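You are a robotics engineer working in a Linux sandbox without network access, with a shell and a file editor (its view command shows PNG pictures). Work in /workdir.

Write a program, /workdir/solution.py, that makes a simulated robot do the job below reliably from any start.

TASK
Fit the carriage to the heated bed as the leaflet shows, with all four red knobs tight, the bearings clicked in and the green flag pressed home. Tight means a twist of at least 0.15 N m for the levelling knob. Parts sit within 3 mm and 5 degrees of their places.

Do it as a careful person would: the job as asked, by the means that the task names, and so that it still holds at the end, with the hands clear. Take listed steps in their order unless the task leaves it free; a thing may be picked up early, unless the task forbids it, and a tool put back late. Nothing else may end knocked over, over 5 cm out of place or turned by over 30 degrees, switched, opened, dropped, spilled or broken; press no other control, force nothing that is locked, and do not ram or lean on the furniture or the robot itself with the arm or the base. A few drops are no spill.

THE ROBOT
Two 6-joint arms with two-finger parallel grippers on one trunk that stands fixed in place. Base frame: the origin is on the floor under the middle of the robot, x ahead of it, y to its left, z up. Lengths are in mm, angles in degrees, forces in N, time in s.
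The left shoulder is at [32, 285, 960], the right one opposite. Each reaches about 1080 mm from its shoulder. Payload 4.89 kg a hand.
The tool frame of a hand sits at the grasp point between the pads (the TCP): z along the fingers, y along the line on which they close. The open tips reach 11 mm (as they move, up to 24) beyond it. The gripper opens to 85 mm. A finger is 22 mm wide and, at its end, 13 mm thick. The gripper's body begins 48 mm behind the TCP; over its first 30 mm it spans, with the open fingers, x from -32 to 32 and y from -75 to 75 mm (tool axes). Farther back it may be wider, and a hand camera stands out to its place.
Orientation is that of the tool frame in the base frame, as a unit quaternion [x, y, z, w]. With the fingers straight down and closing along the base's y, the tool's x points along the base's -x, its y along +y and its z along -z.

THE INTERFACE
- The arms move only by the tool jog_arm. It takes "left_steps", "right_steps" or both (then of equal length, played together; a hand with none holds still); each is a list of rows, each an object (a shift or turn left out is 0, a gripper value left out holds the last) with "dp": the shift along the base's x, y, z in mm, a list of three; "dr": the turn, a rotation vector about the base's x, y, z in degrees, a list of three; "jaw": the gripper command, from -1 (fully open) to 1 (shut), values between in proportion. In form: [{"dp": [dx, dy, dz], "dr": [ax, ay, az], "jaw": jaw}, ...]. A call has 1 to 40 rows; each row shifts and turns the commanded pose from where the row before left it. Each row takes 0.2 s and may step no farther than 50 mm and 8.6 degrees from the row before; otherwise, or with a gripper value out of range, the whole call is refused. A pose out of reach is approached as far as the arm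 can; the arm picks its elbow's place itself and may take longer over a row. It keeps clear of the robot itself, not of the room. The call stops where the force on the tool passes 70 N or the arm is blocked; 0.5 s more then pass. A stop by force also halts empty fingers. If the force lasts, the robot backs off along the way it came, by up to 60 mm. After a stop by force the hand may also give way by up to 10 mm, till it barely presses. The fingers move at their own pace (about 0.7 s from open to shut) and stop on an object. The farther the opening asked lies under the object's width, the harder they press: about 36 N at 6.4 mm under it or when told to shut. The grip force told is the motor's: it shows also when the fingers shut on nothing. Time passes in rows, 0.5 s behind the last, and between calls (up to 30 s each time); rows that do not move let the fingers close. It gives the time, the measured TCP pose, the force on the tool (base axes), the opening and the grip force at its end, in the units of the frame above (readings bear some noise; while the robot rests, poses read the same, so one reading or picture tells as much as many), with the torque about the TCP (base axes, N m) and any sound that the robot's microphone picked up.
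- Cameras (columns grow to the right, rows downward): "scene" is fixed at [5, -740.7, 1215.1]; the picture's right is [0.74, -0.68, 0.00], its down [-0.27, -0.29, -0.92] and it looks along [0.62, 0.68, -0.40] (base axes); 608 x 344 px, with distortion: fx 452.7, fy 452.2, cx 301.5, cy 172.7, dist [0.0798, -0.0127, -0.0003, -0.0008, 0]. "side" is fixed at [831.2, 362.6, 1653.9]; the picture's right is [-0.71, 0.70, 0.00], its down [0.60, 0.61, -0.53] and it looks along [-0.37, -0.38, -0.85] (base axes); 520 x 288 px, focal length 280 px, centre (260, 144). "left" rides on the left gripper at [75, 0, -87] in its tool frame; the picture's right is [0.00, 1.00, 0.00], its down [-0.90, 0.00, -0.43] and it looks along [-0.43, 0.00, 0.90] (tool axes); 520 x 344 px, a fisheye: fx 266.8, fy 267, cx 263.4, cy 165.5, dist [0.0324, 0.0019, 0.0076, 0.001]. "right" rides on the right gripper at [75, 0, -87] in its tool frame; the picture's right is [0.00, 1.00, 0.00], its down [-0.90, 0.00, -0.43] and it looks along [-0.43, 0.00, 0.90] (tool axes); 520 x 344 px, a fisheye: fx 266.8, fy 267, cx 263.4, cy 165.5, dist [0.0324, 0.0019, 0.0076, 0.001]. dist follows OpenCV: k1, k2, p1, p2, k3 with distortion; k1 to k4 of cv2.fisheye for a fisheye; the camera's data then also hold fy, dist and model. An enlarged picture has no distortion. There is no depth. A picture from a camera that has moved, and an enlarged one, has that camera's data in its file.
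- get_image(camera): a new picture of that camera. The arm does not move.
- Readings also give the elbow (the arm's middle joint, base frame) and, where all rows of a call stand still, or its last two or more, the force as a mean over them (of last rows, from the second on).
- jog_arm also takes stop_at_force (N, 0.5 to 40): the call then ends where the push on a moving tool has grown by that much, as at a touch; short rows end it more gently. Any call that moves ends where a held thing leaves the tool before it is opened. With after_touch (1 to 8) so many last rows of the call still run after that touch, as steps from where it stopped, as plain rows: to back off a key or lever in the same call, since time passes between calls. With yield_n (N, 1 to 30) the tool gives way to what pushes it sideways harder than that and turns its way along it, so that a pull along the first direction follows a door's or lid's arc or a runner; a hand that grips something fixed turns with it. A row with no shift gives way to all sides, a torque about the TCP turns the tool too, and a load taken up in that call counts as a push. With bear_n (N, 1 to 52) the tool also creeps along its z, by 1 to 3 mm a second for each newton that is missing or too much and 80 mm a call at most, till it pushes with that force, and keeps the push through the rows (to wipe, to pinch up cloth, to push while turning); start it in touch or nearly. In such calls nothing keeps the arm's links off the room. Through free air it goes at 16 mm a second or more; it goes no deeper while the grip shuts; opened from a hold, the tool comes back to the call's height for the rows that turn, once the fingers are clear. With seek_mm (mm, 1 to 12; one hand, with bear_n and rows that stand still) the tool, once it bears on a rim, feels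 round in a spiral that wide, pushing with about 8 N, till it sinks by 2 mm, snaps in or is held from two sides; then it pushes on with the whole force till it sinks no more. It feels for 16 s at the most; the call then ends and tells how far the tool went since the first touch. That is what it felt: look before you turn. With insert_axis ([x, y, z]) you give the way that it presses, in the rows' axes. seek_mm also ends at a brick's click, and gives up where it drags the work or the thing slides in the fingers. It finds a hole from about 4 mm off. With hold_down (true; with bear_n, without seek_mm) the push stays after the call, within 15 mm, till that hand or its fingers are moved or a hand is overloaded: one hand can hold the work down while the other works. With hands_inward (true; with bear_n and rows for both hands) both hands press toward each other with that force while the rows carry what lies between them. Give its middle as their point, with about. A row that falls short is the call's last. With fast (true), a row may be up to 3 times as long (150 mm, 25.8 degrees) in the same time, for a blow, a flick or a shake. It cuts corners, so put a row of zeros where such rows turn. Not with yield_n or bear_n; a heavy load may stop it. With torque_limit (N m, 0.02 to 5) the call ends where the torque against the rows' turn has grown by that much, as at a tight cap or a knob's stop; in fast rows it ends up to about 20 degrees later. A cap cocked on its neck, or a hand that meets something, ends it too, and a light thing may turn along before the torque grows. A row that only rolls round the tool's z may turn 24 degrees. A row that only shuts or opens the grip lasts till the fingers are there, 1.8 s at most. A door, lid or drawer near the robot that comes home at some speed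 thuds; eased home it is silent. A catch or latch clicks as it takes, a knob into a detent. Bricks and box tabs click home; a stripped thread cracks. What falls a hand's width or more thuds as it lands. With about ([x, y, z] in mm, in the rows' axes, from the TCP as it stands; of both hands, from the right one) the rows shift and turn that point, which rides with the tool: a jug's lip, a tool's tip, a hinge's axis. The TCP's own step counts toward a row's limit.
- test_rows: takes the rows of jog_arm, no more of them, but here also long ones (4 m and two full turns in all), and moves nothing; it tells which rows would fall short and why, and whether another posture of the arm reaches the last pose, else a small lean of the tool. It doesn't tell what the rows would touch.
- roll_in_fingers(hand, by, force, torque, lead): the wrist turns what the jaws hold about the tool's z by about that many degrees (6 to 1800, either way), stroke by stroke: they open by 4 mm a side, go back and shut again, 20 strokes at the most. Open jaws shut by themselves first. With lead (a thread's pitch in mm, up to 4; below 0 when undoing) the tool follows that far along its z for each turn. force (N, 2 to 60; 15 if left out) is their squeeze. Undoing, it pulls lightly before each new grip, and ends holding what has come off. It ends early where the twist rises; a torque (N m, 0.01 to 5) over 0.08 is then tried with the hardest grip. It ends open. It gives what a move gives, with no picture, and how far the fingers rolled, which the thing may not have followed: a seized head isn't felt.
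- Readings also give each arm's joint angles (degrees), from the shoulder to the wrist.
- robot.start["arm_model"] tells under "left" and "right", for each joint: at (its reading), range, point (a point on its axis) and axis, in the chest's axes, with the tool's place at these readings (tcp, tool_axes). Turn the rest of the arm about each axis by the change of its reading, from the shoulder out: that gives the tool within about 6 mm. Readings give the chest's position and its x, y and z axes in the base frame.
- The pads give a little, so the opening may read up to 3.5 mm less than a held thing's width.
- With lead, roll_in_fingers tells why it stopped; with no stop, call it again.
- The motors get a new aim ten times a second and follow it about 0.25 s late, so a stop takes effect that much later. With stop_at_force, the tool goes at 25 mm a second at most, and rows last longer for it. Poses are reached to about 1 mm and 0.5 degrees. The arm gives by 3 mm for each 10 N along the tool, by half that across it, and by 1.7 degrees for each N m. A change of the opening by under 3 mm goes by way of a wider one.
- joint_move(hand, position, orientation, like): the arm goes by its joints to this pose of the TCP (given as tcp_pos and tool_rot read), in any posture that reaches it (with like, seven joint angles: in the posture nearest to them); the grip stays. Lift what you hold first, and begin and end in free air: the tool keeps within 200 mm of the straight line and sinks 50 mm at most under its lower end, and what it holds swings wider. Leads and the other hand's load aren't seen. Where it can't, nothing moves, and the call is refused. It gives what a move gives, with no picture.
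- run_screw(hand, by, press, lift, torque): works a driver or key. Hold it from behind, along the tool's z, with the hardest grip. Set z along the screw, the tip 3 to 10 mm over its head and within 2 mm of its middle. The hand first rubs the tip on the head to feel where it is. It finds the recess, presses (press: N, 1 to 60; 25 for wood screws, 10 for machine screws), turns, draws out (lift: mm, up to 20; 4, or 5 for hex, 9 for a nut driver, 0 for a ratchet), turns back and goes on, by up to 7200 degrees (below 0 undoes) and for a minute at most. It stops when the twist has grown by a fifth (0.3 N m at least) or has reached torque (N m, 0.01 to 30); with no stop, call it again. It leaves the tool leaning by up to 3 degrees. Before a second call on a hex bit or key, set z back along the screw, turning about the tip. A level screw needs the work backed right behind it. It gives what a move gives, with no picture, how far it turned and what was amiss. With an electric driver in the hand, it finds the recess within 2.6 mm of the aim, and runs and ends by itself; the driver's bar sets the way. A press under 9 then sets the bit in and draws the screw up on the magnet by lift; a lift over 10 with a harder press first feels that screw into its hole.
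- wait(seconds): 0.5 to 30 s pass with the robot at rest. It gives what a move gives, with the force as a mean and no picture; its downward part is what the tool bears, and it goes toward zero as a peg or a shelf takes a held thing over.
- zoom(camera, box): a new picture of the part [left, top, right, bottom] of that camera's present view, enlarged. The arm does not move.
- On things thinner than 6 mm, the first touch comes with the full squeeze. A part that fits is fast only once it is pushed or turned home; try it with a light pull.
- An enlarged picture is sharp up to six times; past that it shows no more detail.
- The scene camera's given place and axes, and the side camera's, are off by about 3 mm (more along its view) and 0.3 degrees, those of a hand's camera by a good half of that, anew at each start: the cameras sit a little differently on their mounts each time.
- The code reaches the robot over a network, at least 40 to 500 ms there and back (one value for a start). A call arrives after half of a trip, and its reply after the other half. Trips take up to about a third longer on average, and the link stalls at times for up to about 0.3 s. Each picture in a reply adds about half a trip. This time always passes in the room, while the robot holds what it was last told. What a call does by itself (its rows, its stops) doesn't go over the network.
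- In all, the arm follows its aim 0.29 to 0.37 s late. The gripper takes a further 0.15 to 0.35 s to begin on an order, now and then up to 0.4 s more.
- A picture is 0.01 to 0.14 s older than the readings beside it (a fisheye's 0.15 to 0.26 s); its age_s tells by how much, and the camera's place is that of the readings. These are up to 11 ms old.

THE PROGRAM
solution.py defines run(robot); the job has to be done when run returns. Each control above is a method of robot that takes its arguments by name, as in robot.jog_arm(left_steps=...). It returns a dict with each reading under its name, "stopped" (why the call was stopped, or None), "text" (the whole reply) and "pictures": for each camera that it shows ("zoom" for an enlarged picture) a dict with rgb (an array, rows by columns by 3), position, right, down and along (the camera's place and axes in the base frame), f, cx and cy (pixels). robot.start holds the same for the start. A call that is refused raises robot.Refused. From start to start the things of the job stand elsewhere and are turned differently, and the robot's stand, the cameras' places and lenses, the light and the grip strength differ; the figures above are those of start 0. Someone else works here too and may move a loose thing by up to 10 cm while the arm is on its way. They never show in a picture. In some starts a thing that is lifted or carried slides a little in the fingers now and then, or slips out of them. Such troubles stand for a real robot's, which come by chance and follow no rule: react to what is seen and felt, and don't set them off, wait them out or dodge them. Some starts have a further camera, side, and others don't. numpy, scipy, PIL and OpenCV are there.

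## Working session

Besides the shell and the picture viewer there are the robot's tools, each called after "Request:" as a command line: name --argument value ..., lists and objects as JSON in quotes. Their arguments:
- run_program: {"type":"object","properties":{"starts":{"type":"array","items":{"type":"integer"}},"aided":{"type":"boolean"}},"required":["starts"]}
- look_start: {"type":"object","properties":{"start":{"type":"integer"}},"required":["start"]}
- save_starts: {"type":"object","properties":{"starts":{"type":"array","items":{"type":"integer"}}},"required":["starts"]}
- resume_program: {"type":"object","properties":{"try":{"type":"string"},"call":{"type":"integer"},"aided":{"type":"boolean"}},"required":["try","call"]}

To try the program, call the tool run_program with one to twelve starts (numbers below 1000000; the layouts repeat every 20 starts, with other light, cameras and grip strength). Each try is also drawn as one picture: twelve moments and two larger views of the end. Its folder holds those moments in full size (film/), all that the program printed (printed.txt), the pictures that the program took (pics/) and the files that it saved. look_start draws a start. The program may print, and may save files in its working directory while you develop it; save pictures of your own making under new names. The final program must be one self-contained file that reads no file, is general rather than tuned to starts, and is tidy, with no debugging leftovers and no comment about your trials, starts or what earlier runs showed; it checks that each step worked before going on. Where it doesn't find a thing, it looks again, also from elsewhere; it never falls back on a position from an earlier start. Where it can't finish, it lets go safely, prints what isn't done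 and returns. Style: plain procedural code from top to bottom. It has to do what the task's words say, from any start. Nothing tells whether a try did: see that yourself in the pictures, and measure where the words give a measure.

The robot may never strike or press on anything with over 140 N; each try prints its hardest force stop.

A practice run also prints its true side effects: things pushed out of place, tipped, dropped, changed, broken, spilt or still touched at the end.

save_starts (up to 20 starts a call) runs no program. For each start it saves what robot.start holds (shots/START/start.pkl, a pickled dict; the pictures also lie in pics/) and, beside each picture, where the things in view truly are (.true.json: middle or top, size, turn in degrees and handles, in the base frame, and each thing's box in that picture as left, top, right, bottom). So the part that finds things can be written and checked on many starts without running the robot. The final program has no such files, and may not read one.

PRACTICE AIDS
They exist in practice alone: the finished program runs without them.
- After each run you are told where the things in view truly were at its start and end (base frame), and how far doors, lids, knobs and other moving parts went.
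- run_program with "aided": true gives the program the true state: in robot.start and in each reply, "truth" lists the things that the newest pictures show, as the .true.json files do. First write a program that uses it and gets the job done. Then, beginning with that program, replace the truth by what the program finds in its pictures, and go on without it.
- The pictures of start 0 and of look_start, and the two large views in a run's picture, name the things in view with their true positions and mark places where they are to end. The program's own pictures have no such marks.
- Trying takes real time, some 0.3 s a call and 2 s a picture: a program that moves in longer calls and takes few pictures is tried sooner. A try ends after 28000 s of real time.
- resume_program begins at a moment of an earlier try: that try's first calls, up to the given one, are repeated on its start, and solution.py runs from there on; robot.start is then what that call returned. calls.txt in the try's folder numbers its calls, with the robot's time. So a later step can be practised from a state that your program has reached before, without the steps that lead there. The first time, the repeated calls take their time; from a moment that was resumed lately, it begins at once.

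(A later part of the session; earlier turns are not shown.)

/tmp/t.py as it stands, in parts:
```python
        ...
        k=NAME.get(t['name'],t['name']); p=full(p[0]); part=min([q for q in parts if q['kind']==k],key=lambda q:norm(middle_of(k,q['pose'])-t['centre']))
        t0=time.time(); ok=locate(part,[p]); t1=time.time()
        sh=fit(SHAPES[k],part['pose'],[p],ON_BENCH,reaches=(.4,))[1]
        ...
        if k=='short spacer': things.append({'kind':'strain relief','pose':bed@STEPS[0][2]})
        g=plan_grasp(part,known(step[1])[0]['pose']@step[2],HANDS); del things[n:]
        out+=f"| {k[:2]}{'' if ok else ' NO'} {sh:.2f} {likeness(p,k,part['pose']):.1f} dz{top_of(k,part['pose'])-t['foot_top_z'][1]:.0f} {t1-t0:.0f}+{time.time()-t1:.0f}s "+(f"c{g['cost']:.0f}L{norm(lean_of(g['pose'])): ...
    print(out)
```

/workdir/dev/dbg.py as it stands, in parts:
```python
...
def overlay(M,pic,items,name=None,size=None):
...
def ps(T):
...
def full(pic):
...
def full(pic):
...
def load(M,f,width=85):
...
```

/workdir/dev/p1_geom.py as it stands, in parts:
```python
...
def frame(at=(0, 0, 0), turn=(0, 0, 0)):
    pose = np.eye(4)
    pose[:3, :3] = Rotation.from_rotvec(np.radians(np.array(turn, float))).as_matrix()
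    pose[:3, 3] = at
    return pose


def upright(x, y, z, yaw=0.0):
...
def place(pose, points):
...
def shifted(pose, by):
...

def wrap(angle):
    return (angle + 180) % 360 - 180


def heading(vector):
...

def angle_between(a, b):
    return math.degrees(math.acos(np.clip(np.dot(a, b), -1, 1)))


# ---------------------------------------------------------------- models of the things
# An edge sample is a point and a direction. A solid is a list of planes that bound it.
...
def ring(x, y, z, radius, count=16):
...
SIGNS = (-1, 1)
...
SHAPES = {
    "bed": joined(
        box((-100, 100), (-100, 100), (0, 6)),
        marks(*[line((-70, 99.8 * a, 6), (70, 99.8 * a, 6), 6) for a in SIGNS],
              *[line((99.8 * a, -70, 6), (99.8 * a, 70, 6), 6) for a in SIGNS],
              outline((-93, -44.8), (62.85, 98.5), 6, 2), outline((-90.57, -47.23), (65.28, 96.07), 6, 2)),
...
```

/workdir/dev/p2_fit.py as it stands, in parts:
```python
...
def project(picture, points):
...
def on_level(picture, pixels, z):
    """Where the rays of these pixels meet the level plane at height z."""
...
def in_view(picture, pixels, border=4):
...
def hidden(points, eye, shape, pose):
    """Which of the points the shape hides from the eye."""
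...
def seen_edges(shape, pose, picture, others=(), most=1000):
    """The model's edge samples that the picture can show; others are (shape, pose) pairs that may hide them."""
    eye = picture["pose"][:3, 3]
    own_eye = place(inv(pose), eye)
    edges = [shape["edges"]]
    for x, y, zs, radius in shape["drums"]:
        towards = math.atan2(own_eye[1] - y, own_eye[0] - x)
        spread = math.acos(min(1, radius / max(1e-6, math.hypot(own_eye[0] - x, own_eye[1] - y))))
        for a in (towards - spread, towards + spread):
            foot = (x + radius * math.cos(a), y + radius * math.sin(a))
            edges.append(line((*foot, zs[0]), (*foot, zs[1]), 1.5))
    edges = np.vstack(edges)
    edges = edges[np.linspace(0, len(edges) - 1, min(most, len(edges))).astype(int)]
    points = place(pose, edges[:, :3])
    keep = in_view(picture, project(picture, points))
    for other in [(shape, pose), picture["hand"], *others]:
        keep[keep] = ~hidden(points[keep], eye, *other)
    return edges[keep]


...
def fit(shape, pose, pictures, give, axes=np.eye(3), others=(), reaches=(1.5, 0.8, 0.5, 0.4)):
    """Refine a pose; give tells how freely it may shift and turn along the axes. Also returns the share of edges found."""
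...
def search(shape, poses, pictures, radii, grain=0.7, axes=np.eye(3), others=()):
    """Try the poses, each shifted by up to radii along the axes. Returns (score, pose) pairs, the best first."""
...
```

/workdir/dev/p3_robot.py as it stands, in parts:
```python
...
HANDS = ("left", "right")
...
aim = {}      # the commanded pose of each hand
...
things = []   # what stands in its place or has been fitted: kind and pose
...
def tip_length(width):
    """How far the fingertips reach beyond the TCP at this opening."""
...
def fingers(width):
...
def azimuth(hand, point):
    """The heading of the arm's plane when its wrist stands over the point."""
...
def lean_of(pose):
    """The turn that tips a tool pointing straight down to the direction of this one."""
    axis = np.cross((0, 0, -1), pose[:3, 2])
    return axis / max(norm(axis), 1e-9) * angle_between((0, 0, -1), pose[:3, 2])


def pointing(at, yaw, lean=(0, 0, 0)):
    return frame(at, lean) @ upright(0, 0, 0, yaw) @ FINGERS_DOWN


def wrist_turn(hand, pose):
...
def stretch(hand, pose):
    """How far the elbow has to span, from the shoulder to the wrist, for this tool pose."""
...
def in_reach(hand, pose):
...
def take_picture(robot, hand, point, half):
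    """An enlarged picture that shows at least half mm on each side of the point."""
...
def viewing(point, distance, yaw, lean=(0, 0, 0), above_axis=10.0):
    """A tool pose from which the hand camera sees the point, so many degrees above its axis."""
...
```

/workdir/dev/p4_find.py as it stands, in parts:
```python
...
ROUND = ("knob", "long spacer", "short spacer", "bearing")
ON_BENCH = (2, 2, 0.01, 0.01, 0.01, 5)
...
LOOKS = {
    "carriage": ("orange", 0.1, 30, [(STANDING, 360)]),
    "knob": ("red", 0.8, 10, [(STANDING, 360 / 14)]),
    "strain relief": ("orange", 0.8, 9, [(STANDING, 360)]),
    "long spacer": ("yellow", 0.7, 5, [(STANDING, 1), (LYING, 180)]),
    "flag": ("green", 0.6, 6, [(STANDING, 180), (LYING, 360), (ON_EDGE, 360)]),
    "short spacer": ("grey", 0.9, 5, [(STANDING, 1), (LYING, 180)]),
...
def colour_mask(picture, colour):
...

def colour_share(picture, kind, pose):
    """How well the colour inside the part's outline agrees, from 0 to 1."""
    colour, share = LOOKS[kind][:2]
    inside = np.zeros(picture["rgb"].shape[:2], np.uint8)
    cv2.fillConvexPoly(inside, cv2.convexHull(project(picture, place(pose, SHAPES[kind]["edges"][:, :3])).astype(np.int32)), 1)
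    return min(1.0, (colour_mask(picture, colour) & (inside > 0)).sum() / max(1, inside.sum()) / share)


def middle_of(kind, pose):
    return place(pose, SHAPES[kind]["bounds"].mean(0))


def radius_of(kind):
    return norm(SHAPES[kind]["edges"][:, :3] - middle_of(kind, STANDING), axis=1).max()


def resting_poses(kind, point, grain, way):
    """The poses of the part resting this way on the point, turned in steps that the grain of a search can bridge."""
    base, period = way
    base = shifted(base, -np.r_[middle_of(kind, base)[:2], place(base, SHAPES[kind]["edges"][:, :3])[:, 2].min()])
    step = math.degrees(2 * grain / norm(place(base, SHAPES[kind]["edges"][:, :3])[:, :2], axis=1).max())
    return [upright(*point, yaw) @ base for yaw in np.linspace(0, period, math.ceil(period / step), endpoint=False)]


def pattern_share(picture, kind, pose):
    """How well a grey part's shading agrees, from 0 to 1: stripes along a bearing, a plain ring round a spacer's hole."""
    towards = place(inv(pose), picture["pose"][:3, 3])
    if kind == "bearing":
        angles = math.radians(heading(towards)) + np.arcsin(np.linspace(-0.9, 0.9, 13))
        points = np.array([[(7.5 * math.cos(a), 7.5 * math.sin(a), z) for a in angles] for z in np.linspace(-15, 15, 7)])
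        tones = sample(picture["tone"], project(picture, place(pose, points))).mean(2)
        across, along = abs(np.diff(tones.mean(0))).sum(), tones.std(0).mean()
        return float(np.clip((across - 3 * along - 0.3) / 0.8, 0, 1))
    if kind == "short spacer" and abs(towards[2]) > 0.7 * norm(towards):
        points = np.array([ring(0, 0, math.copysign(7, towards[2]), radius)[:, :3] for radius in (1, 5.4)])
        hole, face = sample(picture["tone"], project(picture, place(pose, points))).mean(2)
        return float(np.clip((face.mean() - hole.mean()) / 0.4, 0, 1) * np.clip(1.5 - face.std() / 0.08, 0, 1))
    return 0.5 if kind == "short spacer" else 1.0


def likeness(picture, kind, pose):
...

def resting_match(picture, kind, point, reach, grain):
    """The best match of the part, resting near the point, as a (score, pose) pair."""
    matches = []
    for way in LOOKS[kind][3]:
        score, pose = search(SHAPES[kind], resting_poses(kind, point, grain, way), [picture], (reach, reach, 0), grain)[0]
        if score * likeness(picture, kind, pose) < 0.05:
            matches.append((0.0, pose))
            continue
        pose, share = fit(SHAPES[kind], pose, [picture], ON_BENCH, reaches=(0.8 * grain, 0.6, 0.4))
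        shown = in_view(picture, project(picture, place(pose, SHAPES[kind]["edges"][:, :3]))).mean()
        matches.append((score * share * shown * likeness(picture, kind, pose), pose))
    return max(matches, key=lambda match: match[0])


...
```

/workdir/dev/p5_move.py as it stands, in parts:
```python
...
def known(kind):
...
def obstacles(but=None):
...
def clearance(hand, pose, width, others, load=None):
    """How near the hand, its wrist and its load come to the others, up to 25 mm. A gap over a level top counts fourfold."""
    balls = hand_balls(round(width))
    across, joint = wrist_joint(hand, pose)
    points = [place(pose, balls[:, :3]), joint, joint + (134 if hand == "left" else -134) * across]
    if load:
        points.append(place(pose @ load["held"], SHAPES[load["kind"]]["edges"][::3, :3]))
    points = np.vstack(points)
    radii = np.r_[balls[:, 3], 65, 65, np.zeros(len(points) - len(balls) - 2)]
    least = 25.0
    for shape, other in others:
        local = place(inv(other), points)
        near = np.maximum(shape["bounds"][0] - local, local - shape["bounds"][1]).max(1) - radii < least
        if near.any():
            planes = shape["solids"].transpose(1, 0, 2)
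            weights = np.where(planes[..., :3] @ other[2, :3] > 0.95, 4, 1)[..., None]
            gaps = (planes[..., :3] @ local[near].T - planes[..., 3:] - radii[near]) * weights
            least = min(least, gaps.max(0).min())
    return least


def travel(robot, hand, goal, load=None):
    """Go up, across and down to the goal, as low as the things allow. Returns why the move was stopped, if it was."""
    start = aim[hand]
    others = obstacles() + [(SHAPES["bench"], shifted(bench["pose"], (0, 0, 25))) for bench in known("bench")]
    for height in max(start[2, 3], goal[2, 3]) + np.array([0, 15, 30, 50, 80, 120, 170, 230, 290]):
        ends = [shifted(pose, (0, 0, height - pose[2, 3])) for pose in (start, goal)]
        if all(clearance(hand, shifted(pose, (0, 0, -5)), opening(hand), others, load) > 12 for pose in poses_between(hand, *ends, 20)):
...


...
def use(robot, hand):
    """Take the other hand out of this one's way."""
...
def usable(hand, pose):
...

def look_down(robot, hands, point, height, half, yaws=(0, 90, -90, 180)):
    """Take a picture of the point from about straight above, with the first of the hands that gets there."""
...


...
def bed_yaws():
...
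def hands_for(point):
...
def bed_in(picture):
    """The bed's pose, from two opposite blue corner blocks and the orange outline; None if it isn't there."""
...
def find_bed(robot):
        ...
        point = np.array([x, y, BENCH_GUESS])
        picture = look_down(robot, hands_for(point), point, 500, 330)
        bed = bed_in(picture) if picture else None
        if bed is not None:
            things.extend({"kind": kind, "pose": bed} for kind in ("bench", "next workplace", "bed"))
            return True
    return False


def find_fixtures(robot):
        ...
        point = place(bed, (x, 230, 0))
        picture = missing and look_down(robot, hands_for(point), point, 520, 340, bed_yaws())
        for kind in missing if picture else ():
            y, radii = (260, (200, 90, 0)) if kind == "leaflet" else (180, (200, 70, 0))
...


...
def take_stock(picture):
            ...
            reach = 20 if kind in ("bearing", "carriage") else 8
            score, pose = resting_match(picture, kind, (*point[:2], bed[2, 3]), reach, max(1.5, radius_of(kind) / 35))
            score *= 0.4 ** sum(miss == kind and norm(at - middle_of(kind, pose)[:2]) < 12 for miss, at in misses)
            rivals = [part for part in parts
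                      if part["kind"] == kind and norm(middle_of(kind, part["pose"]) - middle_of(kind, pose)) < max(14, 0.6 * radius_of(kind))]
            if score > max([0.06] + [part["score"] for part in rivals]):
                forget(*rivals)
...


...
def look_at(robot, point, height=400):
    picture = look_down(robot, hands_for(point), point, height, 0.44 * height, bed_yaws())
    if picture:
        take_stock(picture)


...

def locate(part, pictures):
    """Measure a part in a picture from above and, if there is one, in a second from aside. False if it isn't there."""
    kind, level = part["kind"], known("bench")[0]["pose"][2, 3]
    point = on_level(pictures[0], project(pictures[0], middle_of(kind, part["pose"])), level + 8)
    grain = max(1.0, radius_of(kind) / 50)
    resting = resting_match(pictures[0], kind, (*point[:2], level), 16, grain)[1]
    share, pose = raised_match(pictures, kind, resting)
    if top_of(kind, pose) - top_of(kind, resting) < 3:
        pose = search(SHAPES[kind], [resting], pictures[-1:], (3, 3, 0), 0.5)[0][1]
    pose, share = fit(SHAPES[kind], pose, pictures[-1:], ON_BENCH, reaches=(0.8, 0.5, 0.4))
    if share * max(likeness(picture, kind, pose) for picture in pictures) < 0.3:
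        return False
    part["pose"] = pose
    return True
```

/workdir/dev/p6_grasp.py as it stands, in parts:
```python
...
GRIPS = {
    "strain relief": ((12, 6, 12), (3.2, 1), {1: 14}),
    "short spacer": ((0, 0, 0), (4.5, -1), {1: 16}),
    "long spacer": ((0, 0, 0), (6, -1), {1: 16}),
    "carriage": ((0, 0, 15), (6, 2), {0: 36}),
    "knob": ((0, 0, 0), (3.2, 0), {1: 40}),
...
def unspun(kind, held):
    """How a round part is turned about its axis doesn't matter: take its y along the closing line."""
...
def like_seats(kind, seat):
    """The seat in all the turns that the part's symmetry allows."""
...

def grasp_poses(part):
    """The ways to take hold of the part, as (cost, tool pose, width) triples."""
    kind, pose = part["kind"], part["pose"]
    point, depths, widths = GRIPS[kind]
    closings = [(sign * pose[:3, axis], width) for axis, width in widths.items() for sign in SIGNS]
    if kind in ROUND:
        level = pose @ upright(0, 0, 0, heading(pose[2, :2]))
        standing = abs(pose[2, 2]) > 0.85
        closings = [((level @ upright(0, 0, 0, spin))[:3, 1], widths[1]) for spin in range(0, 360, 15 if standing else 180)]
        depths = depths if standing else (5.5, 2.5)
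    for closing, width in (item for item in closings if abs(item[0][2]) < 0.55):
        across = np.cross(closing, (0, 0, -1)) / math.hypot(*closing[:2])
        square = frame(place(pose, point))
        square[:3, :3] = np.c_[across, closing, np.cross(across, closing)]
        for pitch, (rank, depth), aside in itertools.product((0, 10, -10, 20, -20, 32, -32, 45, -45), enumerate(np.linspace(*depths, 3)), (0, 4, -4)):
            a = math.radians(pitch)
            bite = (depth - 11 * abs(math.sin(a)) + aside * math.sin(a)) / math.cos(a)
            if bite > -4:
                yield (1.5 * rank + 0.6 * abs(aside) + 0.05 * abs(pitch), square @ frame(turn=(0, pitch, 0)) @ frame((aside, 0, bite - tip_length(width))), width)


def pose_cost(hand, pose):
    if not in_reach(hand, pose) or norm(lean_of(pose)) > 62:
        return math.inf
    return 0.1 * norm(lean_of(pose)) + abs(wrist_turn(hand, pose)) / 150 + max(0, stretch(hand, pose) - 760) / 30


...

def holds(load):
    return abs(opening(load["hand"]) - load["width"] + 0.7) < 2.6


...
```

View /tmp/m.png

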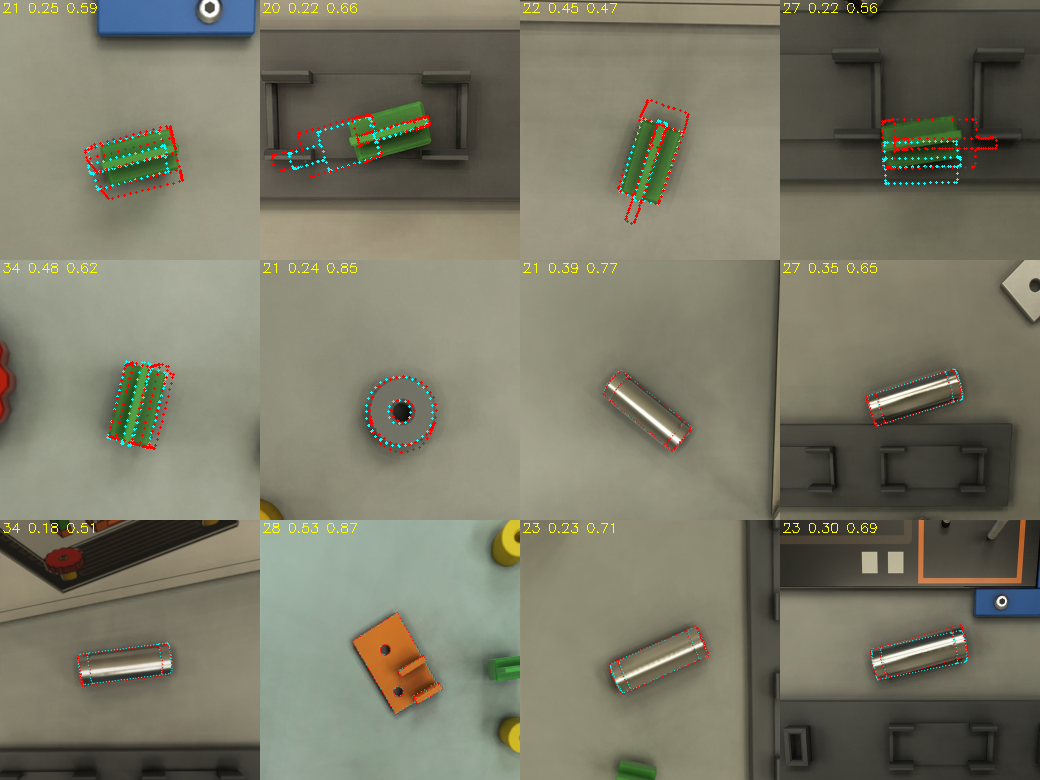

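```bash
cd /workdir; python3 - <<'E'
def sub(f,a,b):
    s=open(f).read(); assert a in s,(f,a); open(f,'w').write(s.replace(a,b))
def cut(f,a,b,new):
    s=open(f).read(); i=s.index(a); j=s.index(b,i) if b else len(s); open(f,'w').write(s[:i]+new+s[j:])
sub('dev/p1_geom.py','Rotation.from_rotvec(np.radians(np.array(turn, float))).as_matrix()','cv2.Rodrigues(np.radians(np.array(turn, float)))[0]')
sub('dev/p1_geom.py','''def angle_between(a, b):
    return math.degrees(math.acos(np.clip(np.dot(a, b), -1, 1)))


''','')
cut('dev/p3_robot.py','    axis = np.cross((0, 0, -1), pose[:3, 2])','\n\ndef pointing','''    x, y, z = pose[:3, 2]
    return np.array([y, -x, 0]) * math.degrees(math.atan2(math.hypot(x, y), -z)) / max(math.hypot(x, y), 1e-9)
''')
sub('dev/p2_fit.py','''    keep = in_view(picture, project(picture, points))
''','''    rays = edges[:, :3] - own_eye
    keep = in_view(picture, project(picture, points)) & (abs((rays * edges[:, 3:]).sum(1)) < 0.98 * norm(rays, axis=1))
''')
cut('dev/p4_find.py','def colour_share','\n\ndef middle_of','''def colour_share(picture, kind, pose):
    """How well the part's outline agrees with where the picture shows its colour, from 0 to 1."""
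    colour, share = LOOKS[kind][:2]
    pixels = project(picture, place(pose, SHAPES[kind]["edges"][:, :3]))
    low, high = pixels.min(0), pixels.max(0)
    steps = np.linspace(-0.15, 1.15, 32)
    pixels = low + (high - low) * np.stack(np.meshgrid(steps, steps), -1).reshape(-1, 2)
    pixels = pixels[in_view(picture, pixels)]
    eye, beyond = picture["pose"][:3, 3], on_level(picture, pixels, pose[2, 3] - 50)
    free = ~hidden(beyond, eye, *picture["hand"])
    inside = hidden(beyond, eye, SHAPES[kind], pose)[free]
    coloured = colour_mask(picture, colour)[tuple(pixels[free, ::-1].astype(int).T)]
    spilt = 0 if colour == "grey" else (coloured & ~inside).sum()
    return min(1.0, (coloured & inside).sum() / max(1, inside.sum() + spilt) / share)
''')
sub('dev/p4_find.py','"flag": ("green", 0.6,','"flag": ("green", 0.8,')
cut('dev/p4_find.py','def resting_poses',None,'''def at_rest(kind, way, point, yaw=0.0):
    """The pose of the part when it rests this way on the point."""
    foot = place(way, SHAPES[kind]["edges"][:, :3])[:, 2].min()
    return upright(*point, yaw) @ shifted(way, -np.r_[middle_of(kind, way)[:2], foot])


'''+open('dev/p4_find.py').read().split('def pattern_share')[1].split('def resting_match')[0].join(['def pattern_share',''])+'''def agreement(pictures, kind, pose, give):
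    """Fit the part to the pictures. Returns how well it agrees with them, from 0 to 1, and its pose."""
    pose, share = fit(SHAPES[kind], pose, pictures, give, reaches=(1.2, 0.7, 0.4))
    shown = in_view(pictures[0], project(pictures[0], place(pose, SHAPES[kind]["edges"][:, :3]))).mean()
    return share * shown * np.mean([likeness(picture, kind, pose) for picture in pictures]), pose


def resting_matches(picture, kind, point, reach, grain):
    """For each way that the part may rest near the point, its best matches as (score, pose) pairs."""
    for way, period in LOOKS[kind][3]:
        pose = at_rest(kind, way, point)
        step = math.degrees(2 * grain / norm(place(pose, SHAPES[kind]["edges"][:, :3])[:, :2] - point[:2], axis=1).max())
        poses = [at_rest(kind, way, point, yaw) for yaw in np.linspace(0, period, math.ceil(period / step), endpoint=False)]
        matches = search(SHAPES[kind], poses, [picture], (reach, reach, 0), grain)[:4]
        yield way, max(((score * likeness(picture, kind, pose), pose) for score, pose in matches), key=first)


def top_of(kind, pose):
    return place(pose, SHAPES[kind]["edges"][:, :3])[:, 2].max()


def raised_match(pictures, kind, resting):
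    """The best match of a part that may lie on something or lean on it; resting is how it looks in the first picture."""
    middle, eye = middle_of(kind, resting), pictures[0]["pose"][:3, 3]
    axes = [resting[:3, k] for k in range(2 if kind in ROUND else 3) if abs(resting[2, k]) < 0.5]
    turns = [min(11.0, 300 / radius_of(kind)) * k * axis for axis in axes for k in (-2, -1, 1, 2)]
    poses = [frame(middle + (eye - middle) * lift / (eye[2] - middle[2]), turn) @ shifted(resting, -middle)
             for lift in (0, 3, 6, 9, 13, 18, 23, 28, 33) for turn in [(0, 0, 0), *turns]]
    starts = search(SHAPES[kind], poses, pictures, (3, 3, 0), 1.0)[:4]
    return max((agreement(pictures, kind, pose, (2, 2, 3, 5, 5, 5)) for _, pose in starts), key=first)
''')
sub('dev/p1_geom.py','def wrap(angle):','def first(pair):\n    return pair[0]\n\n\ndef wrap(angle):')
sub('dev/p5_move.py','''            score, pose = resting_match(picture, kind, (*point[:2], bed[2, 3]), reach, max(1.5, radius_of(kind) / 35))
''','''            matches = resting_matches(picture, kind, (*point[:2], bed[2, 3]), reach, max(1.5, radius_of(kind) / 35))
            score, pose = max((match for _, match in matches), key=first)
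            if score > 0.12:
                share, pose = agreement([picture], kind, pose, ON_BENCH)
                score = math.sqrt(score * share) ** 2 if kind in ("bearing", "short spacer") else score * share
''')
sub('dev/p5_move.py','''                score = math.sqrt(score * share) ** 2 if kind in ("bearing", "short spacer") else score * share
''','''                score *= share / max(0.01, likeness(picture, kind, pose))
            else:
                continue
''')
sub('dev/p5_move.py','score > max([0.06]','score > max([0.08]')
cut('dev/p5_move.py','def locate',None,'''def locate(part, pictures):
    """Measure a part in a picture from above and one from aside. False if it isn't there."""
    kind, level = part["kind"], known("bench")[0]["pose"][2, 3]
    point = on_level(pictures[0], project(pictures[0], middle_of(kind, part["pose"])), level + 8)
    best = 0.3
    for way, (_, resting) in resting_matches(pictures[0], kind, (*point[:2], level), 16, max(1.0, radius_of(kind) / 50)):
        share, pose = raised_match(pictures, kind, resting)
        if top_of(kind, pose) - top_of(kind, resting) < 2.5:
            pose = agreement(pictures, kind, resting, ON_BENCH)[1]
        if share > best:
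            best = share
            part.update(pose=pose, way=way)
    return best > 0.3


def free_spot(part):
    """The nearest point of the bench with room all round for the part and the fingers."""
    bed, room = known("bed")[0]["pose"], radius_of(part["kind"]) + 32
    points = [place(bed, (x, y, 0)) for x in range(-320, 301, 20) for y in range(-110, 171, 20)]
    for point in sorted(points, key=lambda point: norm(point - part["pose"][:3, 3])):
        probes = point + np.vstack([ring(0, 0, 2, radius, 24)[:, :3] for radius in np.arange(0, room, 8.0)])
        if not any(hidden(probes, point + (0, 0, 2000), *other).any() for other in obstacles(part)):
            return point
    return np.r_[middle_of(part["kind"], part["pose"])[:2], bed[2, 3]]
''')
cut('dev/p5_move.py','def look_down','\n\n# ----','''def look_down(robot, hands, point, height, half, yaws=(0, 90, -90, 180), slants=(0,)):
    """Take pictures of the point, at these slants from straight above, with the first of the hands that gets there."""
    for tip, hand, yaw in itertools.product((0, 8, -8, 16, -16, 24, 32, 40), hands, yaws):
        lean, across = upright(0, 0, 0, yaw)[:3, 1], upright(0, 0, 0, azimuth(hand, point))[:3, 1]
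        poses = [viewing(point, height / math.cos(math.radians(tip)), yaw, (12 - 0.5 * slant) * lean - tip * across, 13.5 - 0.5 * slant)
                 for slant in slants]
        if all(usable(hand, pose) for pose in poses):
            use(robot, hand)
            pictures = []
            for pose in poses:
                travel(robot, hand, pose)
                pictures.append(take_picture(robot, hand, point, half))
            return pictures
    return []
''')
sub('dev/p5_move.py','''        picture = look_down(robot, hands_for(point), point, 500, 330)
        bed = bed_in(picture) if picture else None
        if bed is not None:
            things.extend({"kind": kind, "pose": bed} for kind in ("bench", "next workplace", "bed"))
            return True''','''        for bed in map(bed_in, look_down(robot, hands_for(point), point, 500, 330)):
            if bed is not None:
                things.extend({"kind": kind, "pose": bed} for kind in ("bench", "next workplace", "bed"))
                return True''')
sub('dev/p5_move.py','''        picture = missing and look_down(robot, hands_for(point), point, 520, 340, bed_yaws())
        for kind in missing if picture else ():''','''        pictures = missing and look_down(robot, hands_for(point), point, 520, 340, bed_yaws())
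        for picture, kind in itertools.product(pictures, missing):''')
sub('dev/p5_move.py','''    picture = look_down(robot, hands_for(point), point, height, 0.44 * height, bed_yaws())
    if picture:
''','''    for picture in look_down(robot, hands_for(point), point, height, 0.44 * height, bed_yaws()):
''')
cut('dev/p5_move.py','    least = 25.0\n','\n\ndef travel','''    least = 25.0
    for shape, other in others:
        local = (points - other[:3, 3]) @ other[:3, :3]
        near = np.maximum(shape["bounds"][0] - local, local - shape["bounds"][1]).max(1) - radii < least
        if near.any():
            planes = shape["solids"].transpose(1, 0, 2)
            weights = np.where(planes[..., :3] @ other[2, :3] > 0.95, 4, 1)[..., None]
            gaps = (planes[..., :3] @ local[near].T - planes[..., 3:] - radii[near]) * weights
            least = min(least, gaps.max(0).min())
    return least
''')
cut('dev/p6_grasp.py','def grasp_poses','\n\ndef pose_cost','''def grasp_poses(part):
    """The ways to take hold of the part, as (cost, tool pose, width) triples."""
    kind, pose = part["kind"], part["pose"]
    point, depths, widths = GRIPS[kind]
    closings = [(sign * pose[:3, axis], width) for axis, width in widths.items() for sign in SIGNS]
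    asides = (0, 4, -4)
    if kind in ROUND:
        level, spins = pose @ upright(0, 0, 0, heading(pose[2, :2])), range(0, 360, 15)
        if abs(pose[2, 2]) < 0.85:
            spins, depths, asides = (0, 180, 8, -8, 172, 188), (max(4.8, depths[0] - 0.5), 2.5), (0, 4, -4, 11, -11)
            closings = [(sign * pose[:3, 2], np.ptp(SHAPES[kind]["edges"][:, 2])) for sign in SIGNS]
        else:
            closings = []
        closings += [((level @ upright(0, 0, 0, spin))[:3, 1], widths[1]) for spin in spins]
    for closing, width in (item for item in closings if abs(item[0][2]) < 0.55):
        across = np.cross(closing, (0, 0, -1)) / math.hypot(*closing[:2])
        square = frame(place(pose, point))
        square[:3, :3] = np.c_[across, closing, np.cross(across, closing)]
        for pitch, rank, aside in itertools.product((0, 10, -10, 20, -20, 32, -32, 45, -45), range(3), asides):
            a = math.radians(pitch)
            bite = (np.interp(rank, (0, 2), depths) - 11 * abs(math.sin(a)) + aside * math.sin(a)) / math.cos(a)
            if bite > -4:
                grasp = square @ frame(turn=(0, pitch, 0)) @ frame((aside, 0, bite - tip_length(width)))
                yield 1.5 * rank + 0.6 * abs(aside) + 0.05 * abs(pitch) + 0.1 * norm(lean_of(grasp)), grasp, width
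''')
cut('dev/p6_grasp.py','def pose_cost','\n\ndef holds','''def reach_cost(hand, pose):
    return abs(wrist_turn(hand, pose)) / 150 + max(0, stretch(hand, pose) - 760) / 30 if in_reach(hand, pose) else math.inf


def crowding(hand, pose, width, others):
    gap = clearance(hand, pose, width, others)
    return math.inf if gap < 0.8 else 0.7 * max(0, 6 - gap) + 0.05 * (25 - gap)


def plan_release(hand, kind, held, width, seats, others):
    """The best of the like seats for a part held this way, as a (cost, seat) pair."""
    back, best = inv(unspun(kind, held)), (math.inf, None)
    for cost, seat in sorted(((0.1 * norm(lean_of(seat @ back)), seat) for seat in seats), key=first):
        if cost > min(6.2, best[0]):
            break
        cost += reach_cost(hand, seat @ back)
        if cost < best[0]:
            best = min(best, (cost + crowding(hand, seat @ back, width + 6, others), seat), key=first)
    return best


def plan_grasp(part, seat):
    """The best grasp that also lets the part be set on the seat; None if there is none."""
    kind, others, own = part["kind"], obstacles(part), [(SHAPES[part["kind"]], part["pose"])]
    seats, best, releases = like_seats(kind, seat), {"cost": 24.0}, {}
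    for (cost, pose, width), hand in itertools.product(sorted(grasp_poses(part), key=first), HANDS):
        if cost + 3 > best["cost"]:
            break
        cost += reach_cost(hand, pose) + norm(aim[hand][:3, 3] - pose[:3, 3]) / 400
        held = inv(pose) @ part["pose"]
        key = (hand, (unspun(kind, held).round(1) + 0.0).tobytes())
        if cost + releases.get(key, 0) >= best["cost"]:
            continue
        extra, spare = min(((0.3 * (11 - spare) + crowding(hand, pose, width + spare, others), spare) for spare in (11, 6)), key=first)
        if cost + extra < best["cost"] and clearance(hand, pose, width + spare, own) > 0.8:
            if key not in releases:
                releases[key] = plan_release(hand, kind, held, width, seats, others)[0]
            if cost + extra + releases[key] < best["cost"]:
                best = {"cost": cost + extra + releases[key], "kind": kind, "hand": hand, "pose": pose, "width": width, "open": width + spare}
    return best if "hand" in best else None
''')
E
python3 - <<'E'
s=open('/tmp/t.py').read()
s=s.replace("ok=locate(part,[p])","q=min([full(x[0]) for x in d['pics'][d['n'][1]:d['n'][2]]],key=lambda x:abs(norm(project(x,part['pose'][:3,3])-260)-200)); ok=locate(part,[p,q])")
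s=s.replace("g=plan_grasp(part,known(step[1])[0]['pose']@step[2],HANDS); del things[n:]","g=plan_grasp(part,known(step[1])[0]['pose']@step[2]); del things[n:]; r=''\n        if not g: g=plan_grasp(part,at_rest(k,part['way'],free_spot(part),heading(part['pose'][:3,1])-60)); r='RELOC'")
s=s.replace('''f"c{g['cost']''','''f"{r}c{g['cost']''').replace("{sh:.2f} {likeness(p,k,part['pose']):.1f} ","{sh*likeness(p,k,part['pose']):.2f} ")
open('/tmp/t.py','w').write(s)
E
sh dev/mk.sh;(OMP_NUM_THREADS=1 timeout 550 python3 -u /tmp/t.py 0 & OMP_NUM_THREADS=1 timeout 550 python3 -u /tmp/t.py 1; wait)
```

```text
21 16s n=61 | sh 0.76 dz1 1+0s c4L0| be 0.69 dz1 1+5s c10L32| be 0.67 dz6 0+5s c7L10| be 0.37 dz1 1+1s c5L0| fl 0.65 dz4 2+0s c3L0| st 0.97 dz1 1+0s c3L0
20 16s n=64 | sh 0.56 dz3 1+0s c4L1| be 0.54 dz3 0+2s c7L8| be 0.58 dz1 1+3s c5L0| be 0.65 dz5 0+11s c9L0| fl 1.00 dz1 1+0s c4L0| st 0.96 dz1 1+0s c5L0
22 19s n=68 | sh 0.68 dz0 1+1s c5L0| be 0.81 dz0 1+1s c5L0| be 0.64 dz0 0+1s c5L0| be 0.61 dz0 1+3s c5L0| fl NO 0.30 dz0 1+0s c4L0| st 0.92 dz0 1+0s c3L0
23 20s n=70 | sh 0.67 dz2 1+0s c4L0| be 0.67 dz2 1+10s c10L8| be 0.42 dz2 0+1s c5L0| be 0.42 dz2 0+2s c6L0| fl 1.00 dz2 1+0s c3L0| st 0.96 dz2 1+0s c3L0
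27 16s n=63 | sh 0.70 dz1 1+0s c4L0| be 0.70 dz4 1+7s c10L8| be 0.58 dz1 1+11s c10L8| be 0.76 dz1 1+4s c8L0| fl 1.00 dz-1 1+1s c6L0| st 0.96 dz1 0+0s c4L0
28 18s n=71 | sh 0.66 dz1 1+0s c4L0| be 0.68 dz2 0+9s c14L32| be 0.73 dz1 0+3s c10L10| be 0.43 dz9 1+6s c9L13| fl 0.99 dz1 1+0s c4L0| st 0.91 dz1 1+0s c6L0
30 21s n=75 | sh 0.70 dz1 1+1s c5L0| be 0.79 dz1 1+9s c13L13| be 0.81 dz1 1+2s c5L0| be 0.73 dz1 1+2s c8L10| fl NO 0.22 dz1 2+0s c3L0| st 0.83 dz1 1+0s c4L0
33 17s n=62 | sh 0.73 dz-0 1+1s c4L0| be 0.54 dz-1 1+18s c11L32| be 0.64 dz-0 1+2s c6L0| be 0.72 dz-0 1+2s c5L0| fl 1.00 dz-0 2+0s c3L0| st 0.99 dz-0 1+0s c5L0
35 17s n=60 | sh 0.68 dz1 1+1s c5L0| be 0.84 dz-1 1+3s c6L0| be 0.68 dz1 1+3s c5L0| be 0.80 dz3 1+10s c9L10| fl 1.00 dz1 2+0s c3L0| st 0.92 dz1 1+0s c3L0
34 18s n=62 | sh 0.60 dz-0 1+1s c5L0| be 0.74 dz-2 1+2s c5L0| be 0.48 dz1 1+7s c12L8| be 0.67 dz-0 1+11s c11L8| fl 0.91 dz-0 2+0s c2L0| st 0.95 dz-0 1+0s c3L0
37 22s n=64 | sh 0.63 dz0 1+1s c4L0| be 0.83 dz-4 1+4s c8L8| be 0.74 dz0 1+1s c5L0| be 0.78 dz0 1+2s c5L0| fl 0.99 dz0 1+0s c3L0| st 0.98 dz0 1+0s c4L0
39 24s n=79 | sh 0.59 dz1 1+1s c4L0| be 0.70 dz1 1+13s c11L13| be 0.88 dz2 1+4s c8L0| be 0.76 dz1 1+2s c5L0| fl 1.00 dz1 2+0s c3L0| st 0.98 dz1 0+0s c3L0
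```

```bash
cd /workdir; cat > /tmp/t2.py <<'E'
import sys,time; sys.path[:0]=['/tmp','/workdir/dev']
import M
from M import *
from dbg import *
ims=[]; k='flag'
for s in (21,22,30,34):
    d=pickle.load(open(glob.glob(f'/workdir/runs/01[345]_start{s}/survey.pkl')[0],'rb')); tr=d['truth']; things[:]=d['things']
    t=[t for t in tr if t['name']=='end stop flag'][0]; p=full(d['pics'][d['n'][2]+4][0])
    R=list(resting_matches(p,k,(*t['centre'][:2],740),16,1.0)); print(s,t['centre'],t['yaw'],[(round(m[0],2),ps(m[1])) for w,m in R][0],[round(m[0],2) for w,m in R])
    T=upright(*t['centre'][:2],740,t['yaw']); print('   true',search(SHAPES[k],[T],[p],(3,3,0),1.0)[0][0],search(SHAPES[k],[R[0][1][1]],[p],(0,0,0),1.0)[0][0])
    im=overlay(M,p,[(k,R[0][1][1],(255,255,0))])[170:350,170:350]; ims.append(cv2.resize(im,(270,270)))
cv2.imwrite('/tmp/m.png',np.hstack(ims))
E
timeout 300 python3 /tmp/t2.py
```

```text
21 [588.0, -131.0, 758.0] -166.0 (0.58, '[591.0, -132.0, 740.0] [0.0, 0.0, 10.59]') [0.58, np.float64(0.14), np.float64(0.12)]
   true 0.6326446533203125 0.5751328468322754
22 [626.0, 290.0, 758.0] -109.0 (0.68, '[628.0, 289.0, 740.0] [0.0, 0.0, 74.12]') [0.68, np.float64(0.11), np.float64(0.12)]
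   true 0.7645018696784973 0.6807848215103149
30 [638.0, -186.0, 758.0] 28.0 (0.62, '[637.0, -184.0, 740.0] [0.0, 0.0, 31.76]') [0.62, np.float64(0.3), np.float64(0.35)]
   true 0.574098527431488 0.6178715229034424
34 [357.0, -154.0, 758.0] 75.0 (0.74, '[358.0, -155.0, 740.0] [0.0, 0.0, 74.12]') [0.74, np.float64(0.13), np.float64(0.25)]
   true 0.7613089680671692 0.7365274429321289<sys>:0: UserWarning: Gimbal lock detected. Setting third angle to zero since it is not possible to uniquely determine all angles.
```

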